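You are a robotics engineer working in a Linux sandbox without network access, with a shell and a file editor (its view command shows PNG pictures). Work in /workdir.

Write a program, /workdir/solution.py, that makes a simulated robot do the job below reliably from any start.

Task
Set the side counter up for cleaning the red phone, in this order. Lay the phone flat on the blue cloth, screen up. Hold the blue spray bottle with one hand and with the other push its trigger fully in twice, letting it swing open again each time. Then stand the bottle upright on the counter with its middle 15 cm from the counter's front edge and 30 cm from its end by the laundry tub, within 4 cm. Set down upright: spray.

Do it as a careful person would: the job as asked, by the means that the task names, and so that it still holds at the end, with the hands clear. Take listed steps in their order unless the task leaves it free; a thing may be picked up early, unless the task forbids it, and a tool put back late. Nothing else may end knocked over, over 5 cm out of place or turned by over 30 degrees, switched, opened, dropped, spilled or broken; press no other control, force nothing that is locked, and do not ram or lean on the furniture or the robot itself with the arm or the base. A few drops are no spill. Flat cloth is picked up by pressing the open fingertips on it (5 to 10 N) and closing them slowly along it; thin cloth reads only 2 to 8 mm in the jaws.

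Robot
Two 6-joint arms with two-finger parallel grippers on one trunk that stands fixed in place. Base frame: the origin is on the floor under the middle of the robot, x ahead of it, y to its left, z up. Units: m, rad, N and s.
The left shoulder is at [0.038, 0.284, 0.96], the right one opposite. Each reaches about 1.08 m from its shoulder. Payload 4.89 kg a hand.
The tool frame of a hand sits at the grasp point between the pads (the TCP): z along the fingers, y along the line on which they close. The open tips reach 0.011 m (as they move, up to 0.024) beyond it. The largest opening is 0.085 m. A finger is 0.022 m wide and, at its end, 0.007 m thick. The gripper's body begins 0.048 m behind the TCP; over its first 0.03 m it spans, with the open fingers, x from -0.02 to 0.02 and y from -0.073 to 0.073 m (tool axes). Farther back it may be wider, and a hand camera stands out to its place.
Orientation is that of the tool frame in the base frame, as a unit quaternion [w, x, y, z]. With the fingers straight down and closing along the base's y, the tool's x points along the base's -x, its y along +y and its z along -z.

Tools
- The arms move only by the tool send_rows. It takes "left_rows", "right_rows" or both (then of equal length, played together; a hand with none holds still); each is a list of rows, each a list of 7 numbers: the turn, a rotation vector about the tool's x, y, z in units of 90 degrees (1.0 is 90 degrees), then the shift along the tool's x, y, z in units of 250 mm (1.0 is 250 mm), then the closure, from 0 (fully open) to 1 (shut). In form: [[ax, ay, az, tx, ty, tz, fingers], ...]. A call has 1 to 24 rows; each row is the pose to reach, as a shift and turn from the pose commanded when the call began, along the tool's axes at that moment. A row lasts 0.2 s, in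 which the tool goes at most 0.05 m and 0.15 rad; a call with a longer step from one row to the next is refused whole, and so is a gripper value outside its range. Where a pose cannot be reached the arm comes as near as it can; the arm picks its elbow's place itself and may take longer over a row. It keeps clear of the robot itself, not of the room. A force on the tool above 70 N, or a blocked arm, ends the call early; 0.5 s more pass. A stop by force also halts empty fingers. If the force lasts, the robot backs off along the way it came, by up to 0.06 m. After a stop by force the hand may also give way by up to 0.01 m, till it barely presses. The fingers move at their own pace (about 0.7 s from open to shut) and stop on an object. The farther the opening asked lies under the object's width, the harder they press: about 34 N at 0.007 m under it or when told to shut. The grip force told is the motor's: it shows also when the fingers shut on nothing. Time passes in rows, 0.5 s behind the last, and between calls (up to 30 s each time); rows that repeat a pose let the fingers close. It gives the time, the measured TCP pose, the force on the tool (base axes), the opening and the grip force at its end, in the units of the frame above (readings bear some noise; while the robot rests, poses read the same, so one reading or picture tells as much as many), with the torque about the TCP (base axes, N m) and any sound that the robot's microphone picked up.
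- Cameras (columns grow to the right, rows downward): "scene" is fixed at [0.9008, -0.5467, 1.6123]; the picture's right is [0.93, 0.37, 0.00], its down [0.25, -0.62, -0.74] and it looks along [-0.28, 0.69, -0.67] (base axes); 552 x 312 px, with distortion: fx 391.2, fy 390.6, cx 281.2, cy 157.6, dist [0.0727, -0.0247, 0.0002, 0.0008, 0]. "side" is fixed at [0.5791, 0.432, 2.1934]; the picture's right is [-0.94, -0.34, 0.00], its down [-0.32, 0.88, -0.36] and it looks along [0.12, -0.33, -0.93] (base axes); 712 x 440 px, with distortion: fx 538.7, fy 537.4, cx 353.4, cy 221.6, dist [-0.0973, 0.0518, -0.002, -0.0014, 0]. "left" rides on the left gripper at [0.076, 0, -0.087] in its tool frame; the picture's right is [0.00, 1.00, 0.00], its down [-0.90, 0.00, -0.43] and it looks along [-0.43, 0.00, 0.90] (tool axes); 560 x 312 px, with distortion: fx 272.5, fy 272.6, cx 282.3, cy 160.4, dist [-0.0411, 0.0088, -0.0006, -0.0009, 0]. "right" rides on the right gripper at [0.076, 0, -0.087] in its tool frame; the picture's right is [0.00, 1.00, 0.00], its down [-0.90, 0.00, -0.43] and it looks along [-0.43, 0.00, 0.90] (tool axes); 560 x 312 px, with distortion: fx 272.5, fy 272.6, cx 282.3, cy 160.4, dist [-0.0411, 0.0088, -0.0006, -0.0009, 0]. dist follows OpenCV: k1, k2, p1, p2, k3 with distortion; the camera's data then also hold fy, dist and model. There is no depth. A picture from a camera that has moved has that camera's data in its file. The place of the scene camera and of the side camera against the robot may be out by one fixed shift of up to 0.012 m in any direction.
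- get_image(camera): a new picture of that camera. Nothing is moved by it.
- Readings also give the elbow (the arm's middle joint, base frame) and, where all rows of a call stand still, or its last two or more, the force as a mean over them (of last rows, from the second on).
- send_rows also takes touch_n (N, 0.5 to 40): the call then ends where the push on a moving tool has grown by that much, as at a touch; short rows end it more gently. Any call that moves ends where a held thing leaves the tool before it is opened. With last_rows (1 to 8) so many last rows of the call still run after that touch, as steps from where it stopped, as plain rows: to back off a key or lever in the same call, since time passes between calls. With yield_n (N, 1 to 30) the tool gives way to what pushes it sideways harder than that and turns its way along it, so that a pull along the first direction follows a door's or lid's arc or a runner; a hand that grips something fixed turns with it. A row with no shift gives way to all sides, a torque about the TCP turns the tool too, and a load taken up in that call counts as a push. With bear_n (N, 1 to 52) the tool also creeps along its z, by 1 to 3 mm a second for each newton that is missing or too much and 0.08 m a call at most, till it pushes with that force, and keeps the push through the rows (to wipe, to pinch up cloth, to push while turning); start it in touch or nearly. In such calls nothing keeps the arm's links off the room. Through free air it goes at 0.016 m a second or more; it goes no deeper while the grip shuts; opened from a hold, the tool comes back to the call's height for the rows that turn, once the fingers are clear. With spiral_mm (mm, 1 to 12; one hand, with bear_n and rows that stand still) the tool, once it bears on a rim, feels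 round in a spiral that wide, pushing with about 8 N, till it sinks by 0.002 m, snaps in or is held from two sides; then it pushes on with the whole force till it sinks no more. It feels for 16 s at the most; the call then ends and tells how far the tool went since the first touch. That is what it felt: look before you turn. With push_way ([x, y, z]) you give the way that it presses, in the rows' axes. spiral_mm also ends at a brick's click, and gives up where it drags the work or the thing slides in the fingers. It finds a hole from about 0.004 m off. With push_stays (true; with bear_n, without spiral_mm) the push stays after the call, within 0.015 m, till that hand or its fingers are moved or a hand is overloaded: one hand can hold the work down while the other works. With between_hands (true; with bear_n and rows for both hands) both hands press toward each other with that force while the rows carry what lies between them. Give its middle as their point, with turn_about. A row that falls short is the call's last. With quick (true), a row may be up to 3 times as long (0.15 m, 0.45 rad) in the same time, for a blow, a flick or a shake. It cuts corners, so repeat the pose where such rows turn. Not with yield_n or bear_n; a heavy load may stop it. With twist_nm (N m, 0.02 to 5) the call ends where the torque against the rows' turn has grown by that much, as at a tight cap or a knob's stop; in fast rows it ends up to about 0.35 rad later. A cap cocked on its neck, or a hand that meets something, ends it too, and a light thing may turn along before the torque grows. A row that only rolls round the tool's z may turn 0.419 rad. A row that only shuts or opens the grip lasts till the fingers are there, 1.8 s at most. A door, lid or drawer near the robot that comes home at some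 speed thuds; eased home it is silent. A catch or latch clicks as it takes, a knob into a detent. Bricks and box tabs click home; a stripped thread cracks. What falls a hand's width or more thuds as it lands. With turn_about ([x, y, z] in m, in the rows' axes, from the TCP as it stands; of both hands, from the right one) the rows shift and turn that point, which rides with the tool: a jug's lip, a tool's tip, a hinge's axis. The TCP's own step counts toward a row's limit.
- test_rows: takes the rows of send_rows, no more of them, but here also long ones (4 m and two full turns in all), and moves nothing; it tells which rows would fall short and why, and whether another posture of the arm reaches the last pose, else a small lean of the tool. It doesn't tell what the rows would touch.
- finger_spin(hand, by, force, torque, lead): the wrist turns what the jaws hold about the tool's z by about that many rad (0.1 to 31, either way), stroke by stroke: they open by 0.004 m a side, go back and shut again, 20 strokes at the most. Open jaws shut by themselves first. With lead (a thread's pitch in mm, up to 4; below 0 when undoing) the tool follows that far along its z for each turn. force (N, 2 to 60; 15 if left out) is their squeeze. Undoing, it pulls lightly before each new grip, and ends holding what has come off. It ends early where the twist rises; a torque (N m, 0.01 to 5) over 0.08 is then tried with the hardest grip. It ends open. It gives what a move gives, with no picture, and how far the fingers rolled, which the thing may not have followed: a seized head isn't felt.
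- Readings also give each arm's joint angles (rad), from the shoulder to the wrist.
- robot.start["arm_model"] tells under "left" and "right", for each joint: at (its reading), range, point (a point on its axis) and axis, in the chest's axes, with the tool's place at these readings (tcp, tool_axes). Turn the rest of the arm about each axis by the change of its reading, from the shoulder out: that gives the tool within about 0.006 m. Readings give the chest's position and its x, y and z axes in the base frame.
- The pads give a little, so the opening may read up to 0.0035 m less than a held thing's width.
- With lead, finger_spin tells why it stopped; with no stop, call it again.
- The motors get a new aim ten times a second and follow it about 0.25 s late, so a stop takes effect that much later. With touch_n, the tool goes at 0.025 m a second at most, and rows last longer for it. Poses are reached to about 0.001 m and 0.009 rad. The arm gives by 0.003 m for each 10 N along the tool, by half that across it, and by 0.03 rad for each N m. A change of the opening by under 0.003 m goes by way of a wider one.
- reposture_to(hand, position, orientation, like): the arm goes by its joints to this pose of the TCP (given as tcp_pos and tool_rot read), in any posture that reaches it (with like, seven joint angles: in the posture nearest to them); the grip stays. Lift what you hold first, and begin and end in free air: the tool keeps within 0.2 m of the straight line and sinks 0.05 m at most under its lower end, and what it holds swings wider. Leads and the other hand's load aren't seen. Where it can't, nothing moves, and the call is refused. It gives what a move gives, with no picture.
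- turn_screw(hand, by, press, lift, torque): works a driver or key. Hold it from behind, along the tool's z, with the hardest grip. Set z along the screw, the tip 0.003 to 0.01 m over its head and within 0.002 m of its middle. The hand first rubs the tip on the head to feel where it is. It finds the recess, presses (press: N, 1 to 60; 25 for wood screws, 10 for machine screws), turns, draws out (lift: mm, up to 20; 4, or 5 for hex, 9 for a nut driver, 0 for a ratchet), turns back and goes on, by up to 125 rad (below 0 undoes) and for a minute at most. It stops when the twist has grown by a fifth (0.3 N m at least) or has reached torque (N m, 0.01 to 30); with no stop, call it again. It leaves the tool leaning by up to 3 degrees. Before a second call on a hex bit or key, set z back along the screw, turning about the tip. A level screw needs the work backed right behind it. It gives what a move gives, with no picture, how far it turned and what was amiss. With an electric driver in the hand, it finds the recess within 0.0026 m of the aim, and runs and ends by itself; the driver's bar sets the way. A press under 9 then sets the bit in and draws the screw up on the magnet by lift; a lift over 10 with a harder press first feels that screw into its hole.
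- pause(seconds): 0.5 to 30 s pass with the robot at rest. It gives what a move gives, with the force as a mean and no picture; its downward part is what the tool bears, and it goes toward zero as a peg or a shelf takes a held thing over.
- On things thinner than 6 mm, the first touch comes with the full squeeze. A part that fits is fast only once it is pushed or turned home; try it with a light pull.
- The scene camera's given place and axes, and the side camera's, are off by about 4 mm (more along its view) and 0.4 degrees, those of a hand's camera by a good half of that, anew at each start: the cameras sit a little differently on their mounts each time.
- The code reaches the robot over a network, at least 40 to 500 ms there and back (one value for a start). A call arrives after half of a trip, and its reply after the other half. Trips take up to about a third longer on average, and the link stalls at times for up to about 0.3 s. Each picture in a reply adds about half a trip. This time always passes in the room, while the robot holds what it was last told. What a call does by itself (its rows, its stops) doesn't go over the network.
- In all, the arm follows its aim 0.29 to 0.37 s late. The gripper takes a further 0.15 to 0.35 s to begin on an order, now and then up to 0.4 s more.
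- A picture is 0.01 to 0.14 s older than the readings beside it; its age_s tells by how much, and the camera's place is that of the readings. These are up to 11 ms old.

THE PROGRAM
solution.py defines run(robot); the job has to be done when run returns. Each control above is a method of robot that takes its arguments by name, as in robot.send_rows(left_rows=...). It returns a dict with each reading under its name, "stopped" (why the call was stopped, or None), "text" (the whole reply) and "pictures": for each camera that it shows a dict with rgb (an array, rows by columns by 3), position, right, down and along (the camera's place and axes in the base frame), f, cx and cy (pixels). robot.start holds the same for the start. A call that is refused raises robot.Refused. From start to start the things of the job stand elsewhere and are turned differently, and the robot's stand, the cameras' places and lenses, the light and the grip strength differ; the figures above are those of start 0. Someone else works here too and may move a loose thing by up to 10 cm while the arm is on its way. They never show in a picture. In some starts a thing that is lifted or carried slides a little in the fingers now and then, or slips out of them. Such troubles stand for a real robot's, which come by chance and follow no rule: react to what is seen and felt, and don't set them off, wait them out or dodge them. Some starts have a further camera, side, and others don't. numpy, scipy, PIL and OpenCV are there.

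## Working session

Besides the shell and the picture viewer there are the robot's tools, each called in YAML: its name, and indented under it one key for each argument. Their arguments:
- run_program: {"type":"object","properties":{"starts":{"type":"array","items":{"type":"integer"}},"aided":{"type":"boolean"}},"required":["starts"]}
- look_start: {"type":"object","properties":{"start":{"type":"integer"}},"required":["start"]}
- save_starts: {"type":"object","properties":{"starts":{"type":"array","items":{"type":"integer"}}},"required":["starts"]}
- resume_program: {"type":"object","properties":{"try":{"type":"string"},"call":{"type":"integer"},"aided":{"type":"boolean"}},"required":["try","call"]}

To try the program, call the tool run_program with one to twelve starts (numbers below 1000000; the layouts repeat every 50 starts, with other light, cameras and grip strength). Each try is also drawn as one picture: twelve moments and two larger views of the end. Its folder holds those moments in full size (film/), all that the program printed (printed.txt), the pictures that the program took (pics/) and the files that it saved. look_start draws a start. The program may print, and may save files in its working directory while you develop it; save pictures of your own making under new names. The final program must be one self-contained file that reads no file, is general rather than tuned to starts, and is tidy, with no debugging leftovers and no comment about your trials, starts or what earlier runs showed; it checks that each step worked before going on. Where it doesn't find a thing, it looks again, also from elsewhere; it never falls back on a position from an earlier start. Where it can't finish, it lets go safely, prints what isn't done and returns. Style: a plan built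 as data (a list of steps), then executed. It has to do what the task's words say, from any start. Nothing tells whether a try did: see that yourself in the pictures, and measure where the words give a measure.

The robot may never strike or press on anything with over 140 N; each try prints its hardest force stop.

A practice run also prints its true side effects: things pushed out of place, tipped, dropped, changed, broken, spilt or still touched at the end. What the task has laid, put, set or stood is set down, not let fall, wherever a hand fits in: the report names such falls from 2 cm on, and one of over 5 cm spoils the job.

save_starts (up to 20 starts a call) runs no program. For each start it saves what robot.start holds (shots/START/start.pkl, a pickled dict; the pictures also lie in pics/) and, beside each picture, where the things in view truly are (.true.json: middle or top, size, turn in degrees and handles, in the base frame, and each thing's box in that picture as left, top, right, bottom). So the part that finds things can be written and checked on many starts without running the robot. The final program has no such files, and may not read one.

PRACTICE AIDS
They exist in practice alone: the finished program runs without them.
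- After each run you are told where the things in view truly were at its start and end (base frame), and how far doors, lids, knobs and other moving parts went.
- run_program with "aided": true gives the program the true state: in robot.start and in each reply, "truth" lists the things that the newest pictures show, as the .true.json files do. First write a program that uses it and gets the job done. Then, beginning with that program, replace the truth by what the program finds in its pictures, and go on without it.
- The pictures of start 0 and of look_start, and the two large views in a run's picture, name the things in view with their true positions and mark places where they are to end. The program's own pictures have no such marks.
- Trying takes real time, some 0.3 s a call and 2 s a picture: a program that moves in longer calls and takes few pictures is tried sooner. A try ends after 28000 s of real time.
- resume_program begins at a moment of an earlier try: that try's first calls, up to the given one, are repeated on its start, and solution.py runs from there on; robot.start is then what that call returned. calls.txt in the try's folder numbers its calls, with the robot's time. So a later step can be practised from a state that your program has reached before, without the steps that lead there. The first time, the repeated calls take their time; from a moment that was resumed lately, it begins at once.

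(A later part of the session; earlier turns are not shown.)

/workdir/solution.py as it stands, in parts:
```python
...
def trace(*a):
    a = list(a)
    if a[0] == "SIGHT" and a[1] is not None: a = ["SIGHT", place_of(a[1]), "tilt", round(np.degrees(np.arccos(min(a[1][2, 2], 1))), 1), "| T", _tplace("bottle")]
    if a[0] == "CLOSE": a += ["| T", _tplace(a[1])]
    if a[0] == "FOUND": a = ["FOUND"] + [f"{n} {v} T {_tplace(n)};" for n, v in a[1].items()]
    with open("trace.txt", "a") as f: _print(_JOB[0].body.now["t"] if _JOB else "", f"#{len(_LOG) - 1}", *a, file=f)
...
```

```bash
cd /workdir && cat src/p2.py
```

```text
# ---------------------------------------------------------------- seeing

COLOURS = ("none", "blue", "label", "orange", "white")


def ramp(value, zero, width):
    return np.clip((value - zero) / width, -1, 1)


def grid(at, xs, ys):
    """Points of a pose's x-y plane, as rows of x and columns of y."""
    return moved(at, np.stack(np.meshgrid(xs, ys, [0.0], indexing="ij"), -1)[:, :, 0])


class Picture:
    """A hand camera's picture, with the parts that the robot itself fills marked as unknown."""

    def __init__(self, data, hand, tool):
        self.data, self.hand, self.tool, self.eye = data, hand, tool, np.array(data["position"])
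        self.axes = np.array([data["right"], data["down"], data["along"]])
        self.light = np.log(cv2.GaussianBlur(data["rgb"].astype(np.float32), (0, 0), 0.6) + 4)
        self.known = np.ones(self.light.shape[:2], np.float32)
        self.maps, self.stack = {}, None

    def project(self, points):
        local = (points - self.eye) @ self.axes.T
        x, y = np.moveaxis(local[..., :2] / np.maximum(local[..., 2:], 0.01), -1, 0)
        k1, k2, p1, p2, k3 = self.data.get("dist", np.zeros(5))
        r = np.minimum(x * x + y * y, 2.0)
        gain = 1 + r * (k1 + r * (k2 + r * k3)) + 2 * p1 * y.clip(-2, 2) + 2 * p2 * x.clip(-2, 2)
        return np.stack([self.data["f"] * (x * gain + p2 * r) + self.data["cx"],
                         self.data.get("fy", self.data["f"]) * (y * gain + p1 * r) + self.data["cy"]], -1)

    def sample(self, image, points):
        """An image's values where a grid of points shows; 0 beyond its border."""
        return cv2.remap(image, self.project(points).astype(np.float32), None, cv2.INTER_LINEAR)

    def blank(self, image, corners):
        cv2.fillConvexPoly(image, cv2.convexHull(self.project(corners).astype(np.int32)), 0)

    def hide(self, parts, balls):
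        for corners in parts:
            self.blank(self.known, corners)
        for ball in balls:
            way = ball[:3] - self.eye
            depth = way @ self.axes[2]
            if depth > 1.5 * ball[3] and depth > 0.5 * np.linalg.norm(way):
                radius = self.data["f"] * ball[3] * np.linalg.norm(way) / depth ** 2
                cv2.circle(self.known, self.project(ball[:3]).astype(int).tolist(), int(radius) + 2, 0, -1)

    def adjust(self, neutral, seat):
        """Correct the camera's place, and map the evidence (-1 to 1) for each colour against a neutral one."""
        self.eye = self.eye + self.tool[:3, :3] @ seat
        red, green, blue = np.moveaxis(self.light - neutral, -1, 0)
        reddish, bluish = red - green, blue - green
        least = lambda *maps: np.min(maps, axis=0)
        dark = ramp(-green, 0.85, 0.35)
        deep_blue = np.maximum(ramp(bluish, 0.27, 0.08), least(ramp(blue - red, 0.2, 0.25), dark))
        orange = least(ramp(reddish, np.minimum(0.16 - 0.1 * bluish, 0.32), 0.08), ramp(-bluish, 0.22, 0.15),
                       ramp(-reddish, -0.75, 0.1))
        pale = least(ramp(green, -0.8, 0.2), ramp(-np.abs(blue - red), -0.32, 0.1))
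        phone = np.maximum(dark, least(ramp(reddish, 0.4, 0.2), ramp(bluish, -0.45, 0.1)))
        cloth = least(np.maximum(ramp(blue - red, 0.24, 0.12), ramp(-reddish, 0.16, 0.08)), ramp(-bluish, -0.33, 0.05))
        bottle = np.maximum(ramp(bluish, 0.27, 0.08), orange) > 0
        maps = {"none": 0 * pale, "blue": deep_blue, "orange": 2 * orange, "white": 0.3 * (pale - 1),
                "label": np.max([deep_blue, orange, 0.5 * (pale - 1)], axis=0),
                "phone": phone * ~bottle, "cloth": cloth * ~(bottle | (phone > 0))}
        self.maps = {name: (image * self.known).astype(np.float32) for name, image in maps.items()}
        self.maps["orange"] += (1 - self.known) * maps["orange"].clip(0)
        self.stack = np.array([self.maps[colour] for colour in COLOURS])

    def match(self, parts):
        """The colour index and the evidence at each pixel that coloured convex parts would cover."""
        spots = self.project(np.vstack([corners for _, corners in parts]))
        size = self.known.shape[::-1]
        low, high = np.clip([spots.min(0), spots.max(0) + 2], 0, size).astype(int)
        if (high <= low).any():
            return np.zeros(0, int), np.zeros(0)
        outlines = np.split(((spots - low) * 16).astype(np.int32), np.cumsum([len(c) for _, c in parts])[:-1])
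        canvas = np.zeros((high - low)[::-1], np.uint8)
        for index in np.argsort([-np.linalg.norm(corners.mean(0) - self.eye) for _, corners in parts]):
            cv2.fillConvexPoly(canvas, cv2.convexHull(outlines[index]), COLOURS.index(parts[index][0]), shift=4)
        rows, columns = np.nonzero(canvas)
        colours = canvas[rows, columns]
        return colours, self.stack[colours, rows + low[1], columns + low[0]]


def flat_template(size, yaw, cell, reach):
    """Weights for a rectangle seen from above: above 0 just inside its outline, below 0 just outside."""
    ticks = np.arange(-reach, reach + 1) * cell
    over = np.abs(grid(turned(np.zeros(3), -yaw), ticks, ticks)[..., :2]) - np.array(size[:2]) / 2
    beyond = over.max(-1)
    band = np.where(beyond < 0, 0.04 + 0.96 * (beyond > -0.01), 1.0 * (beyond < 0.012))
    return (-ramp(beyond, 0, max(cell, 0.0015)) * band).astype(np.float32)


def search_flat(pictures, name, at, spans, cell, yaws):
    """The best place for a flat thing within spans of a pose: (place, agreement, share of it in view)."""
    size = FLAT_SIZES[name]
    reach = int((np.hypot(*size[:2]) / 2 + 0.018) / cell)
    xs, ys = (np.arange(round(low / cell) - reach, round(high / cell) + reach + 1) * cell for low, high in spans)
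    points = grid(shifted(at, size[2] * UP), xs, ys)
    views = np.array([picture.sample(picture.maps[name], points) for picture in pictures])
    evidence = views.sum(0) / np.maximum(np.abs(views).sum(0), 1)
    templates = [flat_template(size, yaw, cell, reach) for yaw in yaws]
    scores = np.array([cv2.matchTemplate(evidence, template, cv2.TM_CCORR) for template in templates])
    turn, row, column = np.unravel_index(scores.argmax(), scores.shape)
    products = evidence[row:row + 2 * reach + 1, column:column + 2 * reach + 1] * templates[turn]
    halves = [products[templates[turn] > 0], products[templates[turn] < 0]]
    place = np.array([*(points[row + reach, column + reach] - size[2] * UP), place_of(at)[3] + yaws[turn], 0])
    return (place, min(half.sum() / max(np.abs(half).sum(), 1) for half in halves),
            np.abs(halves[0]).sum() / templates[turn].clip(0).sum())


def fit_flat(pictures, name, place, least=0.4):
    """A flat thing's place, refined from a rough one, or None if the pictures do not show it there."""
    for span, cell, turns in ((0.02, 0.002, np.arange(-12, 13, 3)), (0.004, 0.001, np.arange(-3, 3.1, 0.75))):
        place, agreement, seen = search_flat(pictures, name, placed(place), [(-span, span)] * 2, cell, deg(turns))
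    trace("Q", (name, round(float(agreement), 2), round(float(seen), 2)))
    return place if agreement > least and seen > 0.3 else None


def find_flat(pictures, name, counter):
    rough = search_flat(pictures, name, counter, WORK_AREA, 0.004, deg(np.arange(-90, 90, 6)))[0]
    return fit_flat(pictures, name, rough)


def find_cloth(pictures, counter, phone):
    """Where the cloth lies, leaving out what a phone at the given pose may cover of it."""
    corners = moved(phone, np.array(list(product((-0.5, 0.5), (-0.5, 0.5), (0, 1)))) * FLAT_SIZES["phone"])
    for picture in pictures:
        picture.blank(picture.maps["cloth"], corners)
    return find_flat(pictures, "cloth", counter)


def bottle_match(pictures, at, swing=0.0):
    parts = [(colour, moved(at, corners)) for colour, corners in bottle_parts(swing)]
    return [np.concatenate(column) for column in zip(*(picture.match(parts) for picture in pictures))]


def bottle_score(pictures, at, swing=0.0):
    return bottle_match(pictures, at, swing)[1].sum()


def shows_bottle(pictures, at):
    colours, evidence = bottle_match(pictures, at)
    blue, orange = (evidence[colours == COLOURS.index(colour)] for colour in ("blue", "orange"))
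    trace("Q", ("bottle", round(float(blue.sum() / max(np.abs(blue).sum(), 1)), 2), round(float(orange.sum() / max(np.abs(orange).sum(), 1)), 2), int(np.abs(blue).sum()), int(np.abs(orange).sum())))
    return blue.sum() > 0.45 * np.abs(blue).sum() + 60 and orange.sum() > -0.2 * np.abs(orange).sum() - 0.08 * blue.sum()


# How far a rough pose of the bottle may be out: along x, y and z, and in lean, pitch and yaw.
STANDING = np.array([0.007, 0.007, 0.002, 0, 0, 0.15])
FALLEN = np.array([0.01, 0.01, 0.004, 0.1, 0, 0.12])
IN_HAND = np.array([0.005, 0.005, 0.008, 0.06, 0.06, 0.08])


def fit_bottle(pictures, guesses, slack):
    """The bottle's pose, refined from the best of some guesses, or None if the pictures do not show it there."""
    at = max(guesses, key=lambda guess: bottle_score(pictures, guess))
    free, neck = slack > 0, moved(at, NECK_HEIGHT * UP[None])[0]
    facing = Rotation.from_rotvec(place_of(at)[3] * UP)
    weight = 0.004 * np.abs(bottle_match(pictures, at)[1]).sum()

    def varied(values):
        change = np.zeros(6)
        change[free] = values * slack[free]
        return shifted(pivoted(at, neck, facing * Rotation.from_euler("xyz", change[3:]) * facing.inv()), change[:3])

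    values = np.zeros(free.sum())
    for spread in (0.8, 0.3):
        simplex = values + spread * np.vstack([0 * values, np.eye(len(values))])
        values = minimize(lambda v: weight * v @ v - bottle_score(pictures, varied(v)), values, method="Nelder-Mead",
                          options={"initial_simplex": simplex, "xatol": 0.04, "fatol": np.inf, "maxfev": 400}).x
    return varied(values) if shows_bottle(pictures, varied(values)) else None


def bottle_guesses(pictures, counter, lean):
    """Rough poses for a bottle that leans so far, each way round: where its colours best line up along its axis."""
    cell, layers = 0.004, []
    points = grid(counter, *(np.arange(low, high, cell) for low, high in WORK_AREA))
    for colour, up in (("blue", 0.085), ("blue", 0.11), ("blue", 0.13), ("blue", 0.15), ("orange", COLLAR_HEIGHT)):
        level = points + (rise(lean) + up * np.cos(lean)) * UP
        votes = sum(picture.sample(picture.maps[colour], level) for picture in pictures)
        layers.append((cv2.GaussianBlur(votes, (0, 0), 1.5), up * np.sin(lean) / cell))
    for way in ALL_YAWS:
        votes = sum(ndimage.shift(layer, -out * heading(way)[:2], order=0) for layer, out in layers)
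        foot = points[np.unravel_index(votes.argmax(), votes.shape)]
        yield from placed([(*foot, place_of(counter)[3] + way + side * np.pi / 2, side * lean) for side in (1, -1)])


def find_bottle(pictures, counter):
    """Where the bottle stands or lies: roughly from its colours, then exactly from its shape.  None if not seen."""
    standing = fit_bottle(pictures, bottle_guesses(pictures, counter, 0.0), STANDING)
    fallen = fit_bottle(pictures, [at for lean in np.linspace(deg(20), LYING, 5)
                                   for at in bottle_guesses(pictures, counter, lean)], FALLEN)
    if fallen is not None and abs(place_of(fallen)[4]) > UPRIGHT \
            and (standing is None or bottle_score(pictures, fallen) > bottle_score(pictures, standing)):
        return place_of(fallen)
    return None if standing is None else place_of(standing)


def find_edge(pictures, at, reach, stretch):
    """The first sharp edge that the pictures agree on, going out along a pose's x: a point on it, or None."""
    outward = np.arange(0, reach, 0.002)
    points, profiles = grid(at, outward, np.arange(-stretch / 2, stretch / 2, 0.004)), []
    for picture in pictures:
        light = cv2.GaussianBlur(picture.sample(picture.light, points), (9, 1), 0)
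        seen = cv2.erode(picture.sample(picture.known, points), np.ones((9, 9))) > 0.99
        change = np.linalg.norm(np.gradient(light, axis=0), axis=-1) + 1e-4
        profiles.append([np.percentile(row[keep], 35) if keep.mean() > 0.6 else np.nan
                         for row, keep in zip(change, seen)])
    counts = np.isfinite(profiles).sum(0)
    sharpness = np.exp(np.nansum(np.log(profiles), axis=0) / counts.clip(1)) * (counts > 1)
    peaks = find_peaks(sharpness, height=max(0.5 * sharpness.max(), 0.015))[0]
    return at[:3, 3] + outward[peaks[0]] * at[:3, 0] if len(peaks) else None


def find_height(pictures):
    """The counter's height, where the lines of sight of both hands to the cloth meet, or None."""
    rough = search_flat(pictures, "cloth", ROUGH_COUNTER, WORK_AREA, 0.004, deg(np.arange(-45, 45, 6)))[0]
    sights = [(picture, fit_flat([picture], "cloth", rough)) for picture in pictures]
    sights = [(picture, place) for picture, place in sights if place is not None]
    if len({picture.hand for picture, _ in sights}) < 2:
        return None
    eyes = np.array([picture.eye for picture, _ in sights])
    ways = unit([place[:3] + CLOTH_THICK * UP for _, place in sights] - eyes)
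    normals = np.eye(3) - ways[:, :, None] * ways[:, None]
    return np.linalg.solve(normals.sum(0), (normals @ eyes[..., None]).sum(0))[2, 0]


def find_counter(pictures):
    """The pose of the counter's front corner by the tub, x into the counter, or None."""
    height = find_height(pictures)
    if height is None:
        return None
    inside = ROUGH_COUNTER[0, 3] + 0.12
    near, far = (find_edge(pictures, turned([inside, y, height], np.pi), 0.2, 0.35) for y in (0.22, -0.28))
    if near is None or far is None:
        return None
    along = unit(near - far)
    yaw = np.arctan2(along[1], along[0])
    end = find_edge([picture for picture in pictures if picture.hand == "left"],
                    turned(near + 0.16 * np.cross(along, UP), yaw), 0.55, 0.28)
    if end is None or abs(yaw - np.pi / 2) > 0.1:
        return None
    return turned(near + along * ((end - near) @ along), yaw - np.pi / 2)


def counter_colour(pictures):
    points = grid(ROUGH_COUNTER, np.arange(0.04, 0.25, 0.01), np.arange(-0.8, -0.2, 0.01))
    return np.median(np.vstack([picture.sample(picture.light, points)[picture.sample(picture.known, points) > 0.99]
                                for picture in pictures]), axis=0)


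def seat_error(pictures):
    """How far a camera sits from its given place, in the tool's axes, from the dark pads of its open fingers."""
    picture = pictures[0]
    brightest = np.max([other.light[..., 1] for other in pictures], axis=0)
    dark = cv2.GaussianBlur(ramp(np.median(brightest) - brightest, 0.8, 0.3).astype(np.float32), (0, 0), 1.2)
    edges = [((0.0105, 0.0447, -0.02), (0.0105, 0.0447, 0.008), -1),     # ends, and the pad's side along y
             ((-0.008, 0.0425, 0.01), (0.008, 0.0425, 0.01), 1),
             ((-0.0115, 0.0425, -0.012), (-0.0115, 0.0425, 0.006), 1)]
    inner, outer = (np.vstack([(np.linspace(a, b, 10) + (0, within * pad, 0)) * (1, side, 1)
                               for a, b, pad in edges for side in (1, -1)]) for within in (0.0008, -0.0008))
    error = np.zeros(3)
    for cell in (0.001, 0.0002):
        errors = error + cell * np.array(list(product(range(-9, 10), repeat=3)))
        darkness = lambda points: picture.sample(dark, moved(picture.tool, points - errors[:, None])).sum(1)
        error = errors[np.argmax(darkness(inner) - darkness(outer))]
    return error
```

```bash
cd /workdir && sed -n 1,340p src/p3.py
```

```text
# ---------------------------------------------------------------- moving and looking

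class Body:
    """The robot's readings and its elementary moves."""

    def __init__(self, robot):
        self.robot, self.now = robot, dict(robot.start)
        self.arms = {hand: Arm(robot.start, hand) for hand in HANDS}
        self.closure = {hand: 0.0 for hand in HANDS}

    def call(self, name, **arguments):
        try:
            reply = getattr(self.robot, name)(**arguments)
        except self.robot.Refused as refusal:
            raise Setback(f"{name} was refused: {refusal}") from refusal
        self.now.update(reply)
        return reply

    def tool(self, hand):
        w, x, y, z = self.now[hand + "_tool_rot"]
        return pose(Rotation.from_quat([x, y, z, w]).as_matrix(), self.now[hand + "_tcp_pos"])

    def joints(self, hand):
        return np.delete(self.now[hand + "_joint angles"], 2)

    def width(self, hand):
        return self.now[hand + "_grip_width"]

    def balls(self, hand):
        return self.arms[hand].balls(self.joints(hand), self.width(hand))

    def force(self, hand, seconds=1.0):
        return np.array(self.call("pause", seconds=seconds)[hand + "_wrist_force"])

    def send(self, hand, poses, **guards):
        """Play poses as rows; gives the reason for an early stop, if any."""
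        for first in range(0, len(poses), 24):
            steps = np.linalg.inv(self.tool(hand)) @ np.asarray(poses[first:first + 24])
            turns = Rotation.from_matrix(steps[:, :3, :3]).as_rotvec() / (np.pi / 2)
            rows = np.column_stack([turns, steps[:, :3, 3] / 0.25, np.full(len(steps), self.closure[hand])])
            stopped = self.call("send_rows", **{hand + "_rows": rows.tolist()}, **guards)["stopped"]
            if stopped:
                return stopped
        return None

    def follow(self, hand, poses, step, **guards):
        """Go along close-set poses, about step a row."""
        rows, last = [], self.tool(hand)
        for here, ahead in zip(poses, poses[1:]):
            if np.linalg.norm(ahead[:3, 3] - last[:3, 3]) > step \
                    or np.linalg.norm(turn_between(last, ahead)) > min(5 * step, 0.12):
                rows.append(here)
                last = here
        stopped = self.send(hand, rows + [poses[-1]], **guards)
        if stopped:
            raise Setback(stopped)
        if np.linalg.norm(self.tool(hand)[:3, 3] - poses[-1][:3, 3]) > 0.015:
            raise Setback(f"the {hand} hand fell short")

    def slide(self, hand, to, step=0.015):
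        """Go straight to a pose, and close in on it if the arm has not quite got there."""
        self.follow(hand, straight(self.tool(hand), to, step / 4), step)
        if np.linalg.norm(self.tool(hand)[:3, 3] - to[:3, 3]) > 0.0015:
            self.follow(hand, straight(self.tool(hand), to, 0.001), 0.003)

    def feel(self, hand, to, newtons):
        """Creep toward a pose until something pushes back; tells whether it did."""
        return bool(self.send(hand, straight(self.tool(hand), to, 0.002), touch_n=newtons))

    def fingers(self, hand, opening):
        self.closure[hand] = float(1 - opening / FULL_OPEN)
        self.call("send_rows", **{hand + "_rows": [[0, 0, 0, 0, 0, 0, self.closure[hand]]]})


class Eyes:
    """The two hand cameras."""

    def __init__(self, body):
        self.body, self.settings = body, {}

    def look(self, hand):
        body = self.body
        picture = Picture(body.call("get_image", camera=hand)["pictures"][hand], hand, body.tool(hand))
        picture.hide([moved(picture.tool, part) for part in finger_parts(body.width(hand))], body.balls(OTHER[hand]))
        if hand in self.settings:
            picture.adjust(*self.settings[hand])
        return picture

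    def calibrate(self, pictures):
        """Learn each camera's colour cast and seat from its first pictures of the counter."""
        for hand in set(HANDS) - set(self.settings):
            own = [picture for picture in pictures if picture.hand == hand]
            self.settings[hand] = counter_colour(own), seat_error(own)
            for picture in own:
                picture.adjust(*self.settings[hand])


def looking(eye, target):
    """The tool pose that puts its camera at eye, looking at target, upside down as on a hand pointing down."""
    return frame(target - eye, np.array([-1.0, 0, -0.5]), eye) \
        @ np.linalg.inv(frame(EYE_WAY, np.array([1.0, 0, 0]), EYE_AT))


# ---------------------------------------------------------------- the job

# Where the left hand's camera looks from and to (mirrored for the right).  A free hand waits at WAITING.
WAITING = ((0.40, 0.40, 1.42), (0.85, 0.12, 0.9))
TOURS = [[((0.48, 0.32, 1.36), (0.72, 0.30, 0.9)), ((0.52, 0.20, 1.42), (0.88, 0.08, 0.9)), WAITING],
         [((0.55, 0.42, 1.40), (0.80, 0.25, 0.9)), ((0.44, 0.17, 1.36), (0.80, 0.12, 0.9)), WAITING]]

LOOKS_FROM = {"phone": (0.08, 0.045, 0.015), "bottle": (0.12, 0.085, 0.055, 0.025, 0.0)}   # back from the grip
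LIFT = np.array([0.0, 0.0, 0.03, 0.0, 0.0])
BOTTLE_WEIGHT = 5.3
ON_CLOTH = 0.025   # how far the phone's middle may lie from the cloth's
TRIGGER_TOUCHED, TRIGGER_HOME, TRIGGER_MOST, TRIGGER_LEAST_TRAVEL = 3.0, 14.0, 19.0, 0.008

Hold = namedtuple("Hold", "hand name grip")


class Job:
    def __init__(self, robot):
        self.body = Body(robot)
        self.eyes = Eyes(self.body)
        self.counter = None       # pose of its front corner by the tub, x into the counter
        self.places = {}          # where the things were last seen
        self.surveyed = False     # whether all were seen since the last change
        self.failed_tours = 0
        self.hold = None          # a hand that is at a thing, with its grip
        self.approach = []        # that hand's pictures on its way in
        self.missed = []          # the holds tried in vain since one last worked
        self.holding = False      # whether its fingers are shut on it
        self.unloaded = None      # that hand's force reading without the thing
        self.put_by_hand = set()  # the things that were last set down by hand
        self.strokes = 0

    # ---- room to move

    def space(self, hand, opening, without=None, load=None, other=None):
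        """The room for one arm, with the other one as it stands unless its balls are given."""
        if self.counter is None:
            blocks = [box(ROUGH_COUNTER, (0, -2, -1), (1, 1, 0.25))]
        else:
            blocks = [box(self.counter, *corners) for corners in KEEP_OUT]
        for name, shape in SHAPES.items():
            if name in self.places and name != without:
                blocks += [box(placed(self.places[name]), *corners) for corners in shape.blocks]
        other = self.body.balls(OTHER[hand]) if other is None else other
        return Space(self.body.arms[hand], blocks, other, opening, load)

    @staticmethod
    def viewpoint(hand, sight=WAITING):
        return looking(*np.array(sight) * (1, SIDE[hand], 1))

    def waiting(self, hand):
        arm = self.body.arms[hand]
        return arm.balls(arm.joints(self.viewpoint(hand)), FULL_OPEN)

    def travel(self, hand, to):
        """Take an empty hand to a pose, clear of everything."""
        here = self.body.tool(hand)
        if np.linalg.norm(here[:3, 3] - to[:3, 3]) < 0.005 and np.linalg.norm(turn_between(here, to)) < 0.02:
            return
        goal = self.body.arms[hand].joints(to)
        space = self.space(hand, self.body.width(hand))
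        way = free_route(space, self.body.joints(hand), goal) if np.isfinite(goal).all() else None
        if way is None:
            raise Setback(f"no clear way for the {hand} hand")
        self.body.follow(hand, way, 0.04)

    def retire(self, hand):
        self.travel(hand, self.viewpoint(hand))
        if self.body.closure[hand]:
            self.body.fingers(hand, FULL_OPEN)

    def on_counter(self, inward, along, yaws):
        """Places on the counter, so far from its front edge and from its end by the tub."""
        spots = [(self.counter @ (x, -y, 0, 1))[:3] for x, y in product(inward, along)]
        return np.array([(*spot, place_of(self.counter)[3] + yaw, 0) for spot, yaw in product(spots, yaws)])

    # ---- choosing grips and ways

    def plan_carry(self, hold, start, ends, with_way=True):
        """The best of the ends (places, extra costs) to carry a thing to: (cost, place, way), or None."""
        hand, name, grip = hold
        places, extra = ends(hand)
        other = self.waiting(OTHER[hand])
        loaded = self.space(hand, grip.width, name, balls_moved(np.linalg.inv(grip.pose), SHAPES[name].balls), other)
        empty = self.space(hand, grip.opening, name, other=other)
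        down = placed(places) @ grip.pose
        costs = extra + np.linalg.norm(places[:, :2] - start[:2], axis=1) + 0.2 * np.abs(wrap(places[:, 3] - start[3]))
        for share, space, at in ((1, loaded, down), (0.3, empty, down), (0.3, loaded, shifted(down, LIFT[:3])),
                                 (0.3, empty, backed(down, LOOKS_FROM[name][0]))):
            some = np.isfinite(costs)
            costs[some] += share * space.cost(at[some], True)
        for index in np.argsort(costs)[:np.isfinite(costs).sum()][:9:4]:
            way = carry_route(loaded, grip.pose, start + LIFT, places[index] + LIFT, self.counter) if with_way else ()
            if way is not None:
                return costs[index], places[index], way
        return None

    def pick_cost(self, hold, places):
        """How awkward a hold is at these places; it counts against it if ones like it have failed more than once."""
        hand, name, grip = hold
        space = self.space(hand, grip.opening, name, other=self.waiting(OTHER[hand]))
        at = placed(places) @ grip.pose
        doubt = sum(short_of(np.linalg.norm(turn_between(grip.pose, old.grip.pose)), 0.8)
                    for old in self.missed[1:] if old[:2] == hold[:2])
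        return grip.cost + doubt + space.cost(at, True) \
            + 0.3 * (space.cost(shifted(at, LIFT[:3]), True) + space.cost(backed(at, LOOKS_FROM[name][0])))

    def options(self, name, grips, legs, limit=np.inf):
        """Holds, the best first, to take a thing with and carry it to each of the legs' ends, with their costs."""
        def total(hold, with_way):
            start = self.places[name]
            cost = float(self.pick_cost(hold, start))
            for ends in legs:
                plan = self.plan_carry(hold, start, ends, with_way) if cost < limit else None
                if plan is None:
                    return np.inf
                cost, start = cost + plan[0], plan[1]
            return cost

        holds = [Hold(hand, name, grip) for hand, grip in product(HANDS, grips)]
        costs = np.array([total(hold, False) for hold in holds])
        for index in np.argsort(costs)[:6]:
            if costs[index] < limit and total(holds[index], True) < limit:
                trace("CHOSE", name, holds[index].hand, round(costs[index], 2))
                yield holds[index], costs[index]

    def choose(self, *arguments):
        return next((hold for hold, _ in self.options(*arguments)), None)

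    # ---- where things go

    def cloth_ends(self, _):
        cloth = self.places["cloth"]
        places = np.array([(*cloth[:2], self.counter[2, 3] + CLOTH_THICK, cloth[3] + yaw, 0) for yaw in ALL_YAWS])
        return places, np.zeros(len(places))

    def pump_ends(self, hand):
        """Over the middle of the counter, the nozzle pointing ahead and across toward the other hand."""
        places = self.on_counter((0.12, 0.16, 0.2), (0.38, 0.42, 0.46), -SIDE[hand] * deg(np.arange(25, 76, 10)))
        return places, self.push_costs(OTHER[hand], placed(places + LIFT), np.zeros((1, 4))).min(-1)

    def goal_ends(self, _):
        places = self.on_counter([FROM_FRONT], [FROM_END], ALL_YAWS)
        places[:, :3] -= BOTTLE_MIDDLE * heading(places[:, 3])
        return places, np.zeros(len(places))

    def staging_ends(self, lanes=None):
        """Places from which the bottle is easily taken by its collar, clear of the cloth and of one of the lanes."""
        places = self.on_counter((0.08, 0.15, 0.22, 0.28, 0.34), (0.22, 0.38, 0.45, 0.52, 0.58, 0.64), ALL_YAWS)
        places = places[np.linalg.norm(places[:, :2] - self.places["cloth"][:2], axis=1) > 0.15]
        costs = np.min([self.pick_cost(Hold(hand, "bottle", grip), places)
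                        + 0.4 * np.abs(wrap(places[:, 3] + SIDE[hand] * deg(50)))
                        for hand in HANDS for grip in collar_grips()[:10:2]], axis=0)
        if lanes is not None:
            bottles = balls_moved(placed(places), SHAPES["bottle"].balls)
            gaps = np.array([[balls_apart(balls, lane) for lane, _ in lanes] for balls in bottles])
            crowding = np.where(gaps > 0.02, 4 * short_of(gaps, 0.08), np.inf)
            costs = costs.clip(0, 8) + (crowding + [cost for _, cost in lanes]).min(1)
        return lambda _: (places, costs)

    def next_ends(self):
        """Where to stand the bottle: in its place if that is due and in reach, else where it is easily taken."""
        places, costs = self.staging_ends()(None)
        if self.is_pumped():
            goals, free = self.goal_ends(None)
            places, costs = np.vstack([goals, places]), np.concatenate([free, costs + 4])
        return lambda _: (places, costs)

    def relay_ends(self):
        """Places to lay a fallen bottle, its head not toward the robot, where a hand comes straight down on it."""
        side = np.sign(self.places["bottle"][4])
        places = self.on_counter((0.05, 0.11, 0.17), (0.3, 0.38, 0.46), side * np.pi / 2 + deg(np.arange(-90, 91, 15)))
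        places[:, 4] = side * LYING
        grips = [grip for grip in broadside_grips() if side * grip.pose[1, 2] < -0.9 and grip.pose[2, 2] < 0]
        costs = np.min([self.pick_cost(Hold(hand, "bottle", grip), places) for hand in HANDS for grip in grips], axis=0)
        return lambda _: (places, costs)

    def phone_lanes(self):
        """Ways to bring the phone to the cloth, were the bottle not there: the balls that each sweeps, and its cost."""
        bottle, lanes = self.places.pop("bottle"), []
        for hold, cost in self.options("phone", phone_grips(), [self.cloth_ends]):
            _, end, way = self.plan_carry(hold, self.places["phone"], self.cloth_ends)
            arm, grip = self.body.arms[hold.hand], hold.grip.pose
            way = np.vstack([placed([self.places["phone"], end]) @ grip, way[::3]])
            balls = [arm.balls(arm.joints(way), FULL_OPEN), balls_moved(way @ np.linalg.inv(grip), SHAPES["phone"].balls)]
            lanes.append((np.concatenate(balls, 1).reshape(-1, 4), cost))
        self.places["bottle"] = bottle
        return lanes

    def push_costs(self, hand, bottle, other=None):
        """The cost of each way for shut fingers to come to the trigger of a bottle and push it."""
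        space, ats = self.space(hand, 0.0, "bottle", other=other), bottle[..., None, :, :] @ trigger_touches(hand)
        ahead = bottle[..., None, :3, 0]
        return (space.cost(shifted(ats, -0.012 * ahead)) + space.cost(shifted(backed(ats, 0.1), 0.02 * ahead))) / 2

    # ---- looking

    def locate(self, pictures):
        """Note where the pictures show the things; gives the names of those that they do not show."""
        found = {"bottle": find_bottle(pictures, self.counter), "phone": find_flat(pictures, "phone", self.counter)}
        if found["phone"] is not None:
            found["cloth"] = find_cloth(pictures, self.counter, placed(found["phone"]))
        self.places.update({name: place for name, place in found.items() if place is not None})
        trace("FOUND", found)
        return [name for name, place in found.items() if place is None]

    def look_closely(self):
        """Fit the place of the thing to be taken to a new close picture; it is a setback if it is no longer there."""
        hand, name, _ = self.hold
        before = self.places[name]
        self.approach.append(self.eyes.look(hand))
        if name in FLAT_SIZES:
            place = fit_flat(self.approach[-1:], name, before, least=0.0)   # glare may blank out half of the screen
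        else:
            guess = placed([*before[:2], self.counter[2, 3], *before[3:]])
            at = fit_bottle(self.approach, [guess], STANDING if self.bottle_stands() else FALLEN)
            place = place_of(at) if at is not None and shows_bottle(self.approach[-1:], at) else None
        trace("CLOSE", name, place)
        if place is None or np.linalg.norm(place[:2] - before[:2]) > 0.02:
            raise Setback(f"the {name} is not where it was")
        self.places[name] = place

    def held_pose(self):
        return self.body.tool(self.hold.hand) @ np.linalg.inv(self.hold.grip.pose)

    def note_grip(self, at):
        """Take the held thing to be at this pose now, and as wide as the fingers read."""
        hand, name, grip = self.hold
        grip = grip._replace(pose=np.linalg.inv(at) @ self.body.tool(hand), width=self.body.width(hand))
        self.hold = Hold(hand, name, grip)

    def sight_held_bottle(self, hands):
        """Look how the bottle sits in the fingers; gives the pictures, or None if they do not show it."""
        pictures = [self.eyes.look(hand) for hand in hands]
        tool = self.body.tool(self.hold.hand)
```

```bash
cd /workdir && sed -n 341,680p src/p3.py; cat dev/tail.py dev/build.sh dev/sm.sh
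```

```text
        pinch = backed(tool, -0.012)[:3, 3]
        guesses = [shifted(pivoted(self.held_pose(), pinch, Rotation.from_rotvec(swung * tool[:3, 1])), -sunk * UP)
                   for swung, sunk in product(deg(np.arange(-18, 19, 6)), np.arange(0, 0.04, 0.005))]
        swings = np.abs(self.hold.grip.pose[:2, 1])   # it can tilt only about the line on which the fingers close
        at = fit_bottle(pictures, guesses, IN_HAND * (1, 1, 1, *swings, 1))
        trace("SIGHT", at)
        if at is None:
            return None
        self.note_grip(at)
        return pictures

    # ---- handling

    def take(self, hold):
        """Go in for a thing, looking at it on the way, grip it and lift it."""
        hand, name, grip = hold
        body = self.body
        self.retire(OTHER[hand])
        self.put_by_hand.discard(name)
        self.missed.append(hold)
        target = lambda: placed(self.places[name]) @ grip.pose
        self.travel(hand, backed(target(), LOOKS_FROM[name][0]))
        if grip.opening < FULL_OPEN:
            body.fingers(hand, grip.opening)
        self.hold, self.approach = hold, []
        self.look_closely()
        for back in LOOKS_FROM[name][1:]:
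            body.slide(hand, backed(target(), back))
            self.look_closely()
        if name == "phone":
            self.straddle_phone(hand, target())
        else:
            body.slide(hand, target())
        self.unloaded = body.force(hand)
        body.fingers(hand, 0)
        self.holding = True
        self.check_grip(0.006)
        self.note_grip(placed(self.places[name]))
        self.missed.clear()
        self.lift()

    def lift(self):
        """Raise what is held off the counter; far back on it, also draw the bottle away from the cabinet's pulls."""
        hand, name, _ = self.hold
        tool = self.body.tool(hand)
        away = np.clip((np.linalg.inv(self.counter) @ tool)[0, 3] - 0.3, 0, 0.02) * (name == "bottle")
        if self.body.feel(hand, shifted(tool, LIFT[:3] - away * self.counter[:3, 0]), 3 * BOTTLE_WEIGHT):
            raise Setback(f"the {name} does not come free")
        self.check_load()

    def straddle_phone(self, hand, grip_at):
        """Feel for the counter beside the phone, then draw back so that the closing tips just clear it."""
        body = self.body
        swing = tip_reach(PHONE_WIDTH) - tip_reach(FULL_OPEN)
        body.slide(hand, backed(grip_at, 0.008), 0.004)
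        if not body.feel(hand, backed(grip_at, -swing - 0.015), 3):
            raise Setback("the counter was not felt beside the phone")
        touch = body.tool(hand)
        height = moved(touch, np.array([(x, 0, tip_reach(FULL_OPEN)) for x in (-0.011, 0.011)]))[:, 2].min()
        trace("TOUCH", height)
        body.slide(hand, backed(touch, swing + 0.0012), 0.003)
        if abs(height - self.counter[2, 3]) > 0.015:
            raise Setback("the fingers met something above the counter")
        self.places["phone"][2] = height
        self.look_closely()
        if abs(moved(np.linalg.inv(placed(self.places["phone"])), touch[None, :3, 3])[0, 1]) > 0.006:
            raise Setback("the phone is not between the fingers")
        self.counter[2, 3] = height

    def check_grip(self, tolerance=0.0035):
        hand, name, grip = self.hold
        trace("GRIP", self.body.width(hand))
        if abs(self.body.width(hand) - grip.width) > tolerance:
            raise Setback(f"the {name} is not properly between the fingers")

    def check_load(self):
        """Make sure that the thing is in the fingers and, if heavy enough to tell, hangs free."""
        load = (self.unloaded - self.body.force(self.hold.hand))[2]
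        trace("LOAD", load)
        self.check_grip()
        if self.hold.name == "bottle" and self.held_pose()[2, 2] > np.cos(UPRIGHT) and load < 0.4 * BOTTLE_WEIGHT:
            raise Setback("the hand does not bear the bottle's weight")

    def carry(self, ends):
        """Bring what is held over the best of the ends, a short stretch at a time, feeling for anything in the way."""
        hand, name, _ = self.hold
        plan = self.plan_carry(self.hold, place_of(self.held_pose()) - LIFT, ends)
        if plan is None:
            raise Setback(f"no clear way to carry the {name}")
        way = np.vstack([straight(self.body.tool(hand), plan[2][0], 0.004), plan[2]])
        for stretch in np.array_split(way, len(way) // 9 + 1):
            self.body.follow(hand, stretch, 0.012, touch_n=4)
            self.check_grip()
        self.check_load()
        self.places[name] = place_of(self.held_pose())

    def set_down(self):
        """Level what is held, lower it until the counter bears it, let go and draw back."""
        hand, name, _ = self.hold
        body = self.body
        if name == "bottle":
            self.sight_held_bottle(HANDS)
        place = place_of(self.held_pose())
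        place[4] = LYING * np.round(place[4] / LYING)
        body.slide(hand, placed(place) @ self.hold.grip.pose, 0.005)
        place[2] = self.counter[2, 3]
        borne = self.lower_to(place)
        trace("DOWN", borne, place_of(self.held_pose())[2] - place[2], body.now["stopped"])
        self.places[name] = place
        self.let_go()
        if not borne:
            raise Setback(f"the counter was not felt under the {name}")
        self.put_by_hand.add(name)

    def lower_to(self, place):
        """Lower what is held until the counter bears it; a touch well above the counter counts only if it recurs."""
        hand, name, grip = self.hold
        for _ in range(3):
            if name == "bottle" and (self.unloaded - self.body.force(hand))[2] < 0.2 * BOTTLE_WEIGHT:
                break
            if not self.body.feel(hand, shifted(placed(place) @ grip.pose, -0.012 * UP), 5):
                return False
            if place_of(self.held_pose())[2] < place[2] + 0.008:
                break
        return True

    def let_go(self):
        hand, name, grip = self.hold
        clear = backed(self.body.tool(hand), LOOKS_FROM[name][0]) if self.holding else self.approach[0].tool
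        self.body.fingers(hand, grip.opening)
        self.hold, self.holding, self.surveyed = None, False, False
        self.body.slide(hand, clear)

    def bring(self, hold, ends):
        self.take(hold)
        self.carry(ends)

    def move_bottle(self, *choices):
        """Take the bottle any way it can be taken, and set it down at the first choice of ends that can be reached."""
        grips = broadside_grips()
        if abs(self.places["bottle"][4]) < deg(60):
            grips += collar_grips() + head_grips() + neck_grips()
        for ends in choices:
            hold = self.choose("bottle", grips, [ends])
            if hold is not None:
                self.bring(hold, ends)
                self.set_down()
                return
        raise Setback("no way to take the bottle")

    def stroke(self, hand, inward):
        """Push the trigger in small steps until, after its travel, it is felt to stand against its stop."""
        body = self.body
        free, pushes, reaches = body.force(hand, 2), [0.0, 0.0], [-np.inf, -np.inf]
        while np.mean(pushes[-2:]) < (TRIGGER_HOME if reaches[-1] < reaches[-2] + 0.0008 else TRIGGER_MOST):
            if len(pushes) > 22 or body.send(hand, [shifted(body.tool(hand), 0.0025 * inward)]):
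                raise Setback("the trigger's stop was not felt")
            pushes.append((free - body.force(hand, 0.6)) @ inward)
            reaches.append((body.tool(hand) - body.tool(OTHER[hand]))[:3, 3] @ inward)
            self.check_grip()
        trace("PUSH", np.round(pushes, 1), np.round(np.array(reaches) * 1000, 1), self.eyes.look(hand) and "")
        if reaches[-1] - reaches[np.argmax(np.array(pushes) > TRIGGER_TOUCHED)] < TRIGGER_LEAST_TRAVEL:
            raise Setback("what the fingers pushed did not give way like the trigger")
        self.strokes += 1

    def check_trigger_open(self, hand):
        pictures = self.sight_held_bottle([hand])
        if pictures is None:
            raise Setback("the bottle is not seen in the hand")
        scores = [bottle_score(pictures, self.held_pose(), swing) for swing in (0.0, TRIGGER_SWING)]
        trace("OPEN", scores)
        if scores[0] <= scores[1]:
            raise Setback("the trigger is not seen to stand open")

    def make_safe(self):
        """After a setback: put down whatever is still held, draw back and see what stands around the hand."""
        self.surveyed = False
        if self.hold is None:
            return
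        self.body.call("pause", seconds=1.5)
        if self.holding and self.body.width(self.hold.hand) > 0.01:
            self.set_down()
        else:
            self.let_go()
        self.locate([self.eyes.look(hand) for hand in HANDS])

    # ---- the steps

    def survey(self):
        """Look the counter over with both hands, from other viewpoints after a tour that missed something."""
        tour = TOURS[self.failed_tours % len(TOURS)]
        if self.counter is not None and not self.failed_tours:
            tour = tour[1:]
        hands = sorted(HANDS, key=lambda hand: self.body.tool(hand)[2, 3])
        for hand in hands if self.counter is not None else ():
            self.retire(hand)
        pictures = []
        for sight, hand in product(tour, hands):
            self.travel(hand, self.viewpoint(hand, sight))
            pictures.append(self.eyes.look(hand))
        self.eyes.calibrate(pictures)
        if self.counter is None:
            self.counter = find_counter(pictures)
        missing = ["counter"] if self.counter is None else self.locate(pictures)
        if missing:
            self.failed_tours += 1
            raise Setback("not seen: " + ", ".join(missing))
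        self.surveyed, self.failed_tours = True, 0

    def raise_bottle(self):
        """Stand the bottle up; where it lies too far out for that, first lay it nearer."""
        self.move_bottle(self.next_ends(), self.relay_ends())

    def lay_phone(self):
        """Bring the phone to the cloth; where the bottle is in the way, first stand that aside."""
        hold = self.choose("phone", phone_grips(), [self.cloth_ends], 4.5)
        if hold is None:
            lanes, bottle = self.phone_lanes(), balls_moved(placed(self.places["bottle"]), SHAPES["bottle"].balls)
            if lanes and balls_apart(bottle, lanes[0][0]) < 0.025:
                self.move_bottle(self.staging_ends(lanes))
                return
            hold = self.choose("phone", phone_grips(), [self.cloth_ends])
        if hold is None:
            raise Setback("no way to bring the phone to the cloth")
        self.bring(hold, self.cloth_ends)
        cloth = find_cloth([self.eyes.look(hand) for hand in HANDS], self.counter, self.held_pose())
        trace("CLOTH", cloth)
        if cloth is None:
            raise Setback("the cloth is not seen")
        self.places["cloth"] = cloth
        if np.linalg.norm((cloth - self.places["phone"])[:2]) > ON_CLOTH / 2:
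            self.carry(self.cloth_ends)
        self.set_down()

    def hold_bottle(self):
        """Take the bottle by its collar; where that cannot be reached, first stand it where it can."""
        hold = self.choose("bottle", collar_grips(), [self.pump_ends, self.goal_ends], 8)
        if hold is None:
            self.move_bottle(self.next_ends())
        else:
            self.bring(hold, self.pump_ends)

    def pump(self):
        body, hand = self.body, OTHER[self.hold.hand]
        costs = self.push_costs(hand, self.held_pose())
        if not np.isfinite(costs).any():
            raise Setback("no way to reach the trigger")
        touch = trigger_touches(hand)[costs.argmin()]
        before = lambda gap: self.held_pose() @ shifted(touch, (gap, 0, 0))
        body.fingers(hand, 0)
        self.travel(hand, backed(before(0.02), 0.1))
        try:
            self.check_trigger_open(hand)
            body.slide(hand, before(0.02))
            self.check_trigger_open(hand)
            while self.strokes < STROKES:
                self.check_load()
                clear = body.tool(hand)
                try:
                    body.slide(hand, before(0.005), 0.004)
                    self.stroke(hand, -self.held_pose()[:3, 0])
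                finally:
                    body.slide(hand, clear, 0.005)
                self.check_trigger_open(hand)
        finally:
            body.slide(hand, backed(body.tool(hand), max(0.1 - np.linalg.norm((body.tool(hand) - before(0.02))[:3, 3]), 0)))
            self.retire(hand)

    def stand_bottle(self):
        if self.holding:
            self.carry(self.goal_ends)
            self.set_down()
        else:
            self.move_bottle(self.next_ends())

    # ---- whether they are done

    def bottle_stands(self):
        return "bottle" in self.places and abs(self.places["bottle"][4]) < UPRIGHT

    def phone_is_laid(self):
        return "phone" in self.put_by_hand \
            and np.linalg.norm(self.places["phone"][:2] - self.places["cloth"][:2]) < ON_CLOTH

    def is_pumped(self):
        return self.strokes >= STROKES

    def bottle_is_placed(self):
        if "bottle" not in self.put_by_hand:
            return False
        middle = self.places["bottle"][:3] + BOTTLE_MIDDLE * heading(self.places["bottle"][3])
        return np.linalg.norm((middle - self.on_counter([FROM_FRONT], [FROM_END], [0])[0, :3])[:2]) < GOAL_TOLERANCE / 2


# The first step that is not done is the next one to do, so the survey comes round again after each change.
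Step = namedtuple("Step", "title do done")
PLAN = [
    Step("look the counter over, hands clear", Job.survey, lambda job: job.surveyed),
    Step("stand the bottle up if it has fallen", Job.raise_bottle, Job.bottle_stands),
    Step("lay the phone on the cloth", Job.lay_phone, Job.phone_is_laid),
    Step("hold the bottle", Job.hold_bottle, lambda job: job.holding or job.is_pumped()),
    Step("push the trigger fully in twice", Job.pump, Job.is_pumped),
    Step("stand the bottle in its place", Job.stand_bottle, Job.bottle_is_placed),
]
MOST_STEPS, MOST_SETBACKS = 45, 14


def attempt(title, action, *arguments):
    """Run an action; a setback is printed and gives False."""
    try:
        action(*arguments)
    except Setback as setback:
        print(f"{title}: {setback}")
        return False
    return True


def run(robot):
    job, setbacks = Job(robot), 0
    for _ in range(MOST_STEPS):
        step = next((step for step in PLAN if not step.done(job)), None)
        if step is None:
            print("The job is done.")
            return
        trace("STEP", step.title)
        if not attempt(step.title, step.do, job):
            setbacks += 1
            attempt("make safe", job.make_safe)
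            if setbacks == MOST_SETBACKS:
                break
    attempt("make safe", job.make_safe)
    for hand in HANDS:
        attempt("draw back", job.retire, hand)
    print("Not done:", "; ".join(step.title for step in PLAN[1:] if not step.done(job)) or "the last look")


# ---- development harness (not part of the final program)
import pickle as _pickle
np.set_printoptions(precision=3, suppress=True, linewidth=220)
_LOG, _JOB, _TRUTH = [], [], {}
def _tpose():
    t, g = _TRUTH["alcohol spray"], _TRUTH.get("alcohol spray trigger")
    c = np.array(t["centre"]); yaw = wrap(deg(t["yaw"] + 180))
    if t.get("tilt", 0) < 1.5 or g is None: return turned(c - 0.0095 * heading(yaw) - 0.1122 * UP, yaw)
    R = Rotation.align_vectors([g["axis"], unit(np.array(g["pivot"]) - c)], [(0, 1, 0), unit([0.027, 0, 0.0908])])[0].as_matrix()
    return pose(R, c - R @ [0.0095, 0, 0.1122])
def _tplace(n):
    try:
        if n == "phone":
            t = _TRUTH["red phone"]; return np.array([*t["centre"][:2], t["centre"][2] - 0.004, wrap(deg(t["yaw"] + 90)), deg(t.get("tilt", 0))])
        if n == "cloth": return np.array(_TRUTH["screen cloth"]["centre"])
        return place_of(_tpose())
    except KeyError: return None
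def trace(*a):
    a = list(a)
    if a[0] == "SIGHT" and a[1] is not None: a = ["SIGHT", place_of(a[1]), "tilt", round(np.degrees(np.arccos(min(a[1][2, 2], 1))), 1), "| T", _tplace("bottle")]
    if a[0] == "CLOSE": a += ["| T", _tplace(a[1])]
    if a[0] == "FOUND": a = ["FOUND"] + [f"{n} {v} T {_tplace(n)};" for n, v in a[1].items()]
    with open("trace.txt", "a") as f: _print(_JOB[0].body.now["t"] if _JOB else "", f"#{len(_LOG) - 1}", *a, file=f)
_print = print
def print(*a):
    trace("PRINT", *a); _print(*[str(x)[:130] for x in a])
_look, _init, _run = Eyes.look, Job.__init__, run
def _logged(self, hand):
    p = _look(self, hand); fresh = {t["name"]: t for t in self.body.now.get("truth", [])}; _TRUTH.update(fresh)
    import sys
    _LOG.append(dict(cam=hand, tag=sys._getframe(1).f_code.co_name, pic=p.data, truth=fresh, st={k: v for k, v in self.body.now.items() if k not in ("pictures", "truth", "text")}))
    if _LOG[-1]["tag"] == "stroke": trace("TRIGGER", fresh.get("alcohol spray trigger", {}).get("now"))
    return p
def _made(self, robot): _init(self, robot); _JOB.append(self)
Eyes.look, Job.__init__ = _logged, _made
def run(robot):
    try: _run(robot)
    finally: _pickle.dump(_LOG, open("log.pkl", "wb"))
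#!/bin/bash
cd /workdir; cat src/p1.py src/p2.py src/p3.py dev/tail.py > solution.py
#!/bin/bash
# sm.sh run... : short summary
for r in "$@"; do echo == $r; grep -E "STEP (lay|hold|stand)|CHOSE|PRINT|TRIGGER|DOWN|LOAD" /workdir/runs/$r/trace.txt | awk '{ if ($3=="STEP") printf "\n%s %s %s:", $1,$2,$4; else if ($3=="CHOSE") printf " %s/%s/%s", substr($4,1,1),substr($5,1,1),$6; else if ($3=="DOWN") printf " D%s%.0f", substr($4,1,1), $5*1000; else if ($3=="LOAD") printf " L%.1f",$4; else if ($3=="TRIGGER") printf " T%s",$4; else printf " [%s]", substr($0,1,130) } END {print ""}'; done
```

```bash
cd /workdir && cat > dev/final.sh <<'E'
#!/bin/bash
cd /workdir; cat src/p1.py src/p2.py src/p3.py | grep -v '^\s*trace(' > solution.py
E
chmod +x dev/final.sh; cat src/p1.py src/p2.py src/p3.py | grep -v '^\s*trace(' | awk 'length > 120 {print NR": "length": "$0}'; export OMP_NUM_THREADS=1 OPENBLAS_NUM_THREADS=1; dev/build.sh; time python dev/fake.py saved 0 6 2>&1 | tail -30; ls runs | tail -20
```

```text
639: 121:     return blue.sum() > 0.45 * np.abs(blue).sum() + 60 and orange.sum() > -0.2 * np.abs(orange).sum() - 0.08 * blue.sum()
1050: 122:             balls = [arm.balls(arm.joints(way), FULL_OPEN), balls_moved(way @ np.linalg.inv(grip), SHAPES["phone"].balls)]
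1356: 124:             body.slide(hand, backed(body.tool(hand), max(0.1 - np.linalg.norm((body.tool(hand) - before(0.02))[:3, 3]), 0)))
0 None 18s ph [ 0.93  0.22 -1.22] bo [ 0.73 -0.05  0.35  0.  ] r:bottle33 p40 h0 l:phone73 p72 h-0 r:bottle33 p40 h-0 | pl1.34 pl1.58 pl1.63 pl1.92 pl2.39 pl2.45 br2.88 pl1.34 br0.5 
1 None 7s ph [0.67 0.17 1.61] bo [0.89 0.08 0.82 0.  ] r:phone73 p84 h-0 r:bottle33 p30 h0 | pr0.4 br0.22 
2 None 6s ph [ 0.72  0.13 -1.48] bo [ 0.88  0.26 -0.24 -0.  ] l:phone73 p84 h-0 l:bottle33 p40 h-0 | pl0.35 bl0.3 
3 None 18s ph [ 0.82  0.19 -0.8 ] bo [ 0.73 -0.02 -1.99  0.  ] l:bottle33 p30 h0 l:phone73 p78 h-0 l:bottle33 p30 h-0 | pl0.51 pl0.66 pl0.72 pl0.86 pl0.93 pl0.96 bl1.74 pl0.51 bl0.45 
4 None 13s ph [0.67 0.09 1.22] bo [0.92 0.07 2.23 0.  ] r:phone73 p90 h0 l:bottle24 p35 h180 r:bottle33 p30 h0 | pr0.23 bl1.11 br0.21 
5 None 12s ph [0.89 0.12 3.14] bo [ 0.99  0.02 -1.57  0.  ] l:phone73 p78 h180 l:bottle28 p20 h90 l:bottle33 p50 h-0 | pl0.56 bl5.33 bl0.42 
009_start9
010_start12
010_start14
010_start8
010_start9
011_start0
011_start13
011_start15
011_start3
011_start4
011_start5
012_start16
012_start17
012_start18
012_start19
012_start51
012_start56
012_start57
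012_start60
013_start56
real	0m43.874s
user	1m14.402s
sys	0m1.499s
```

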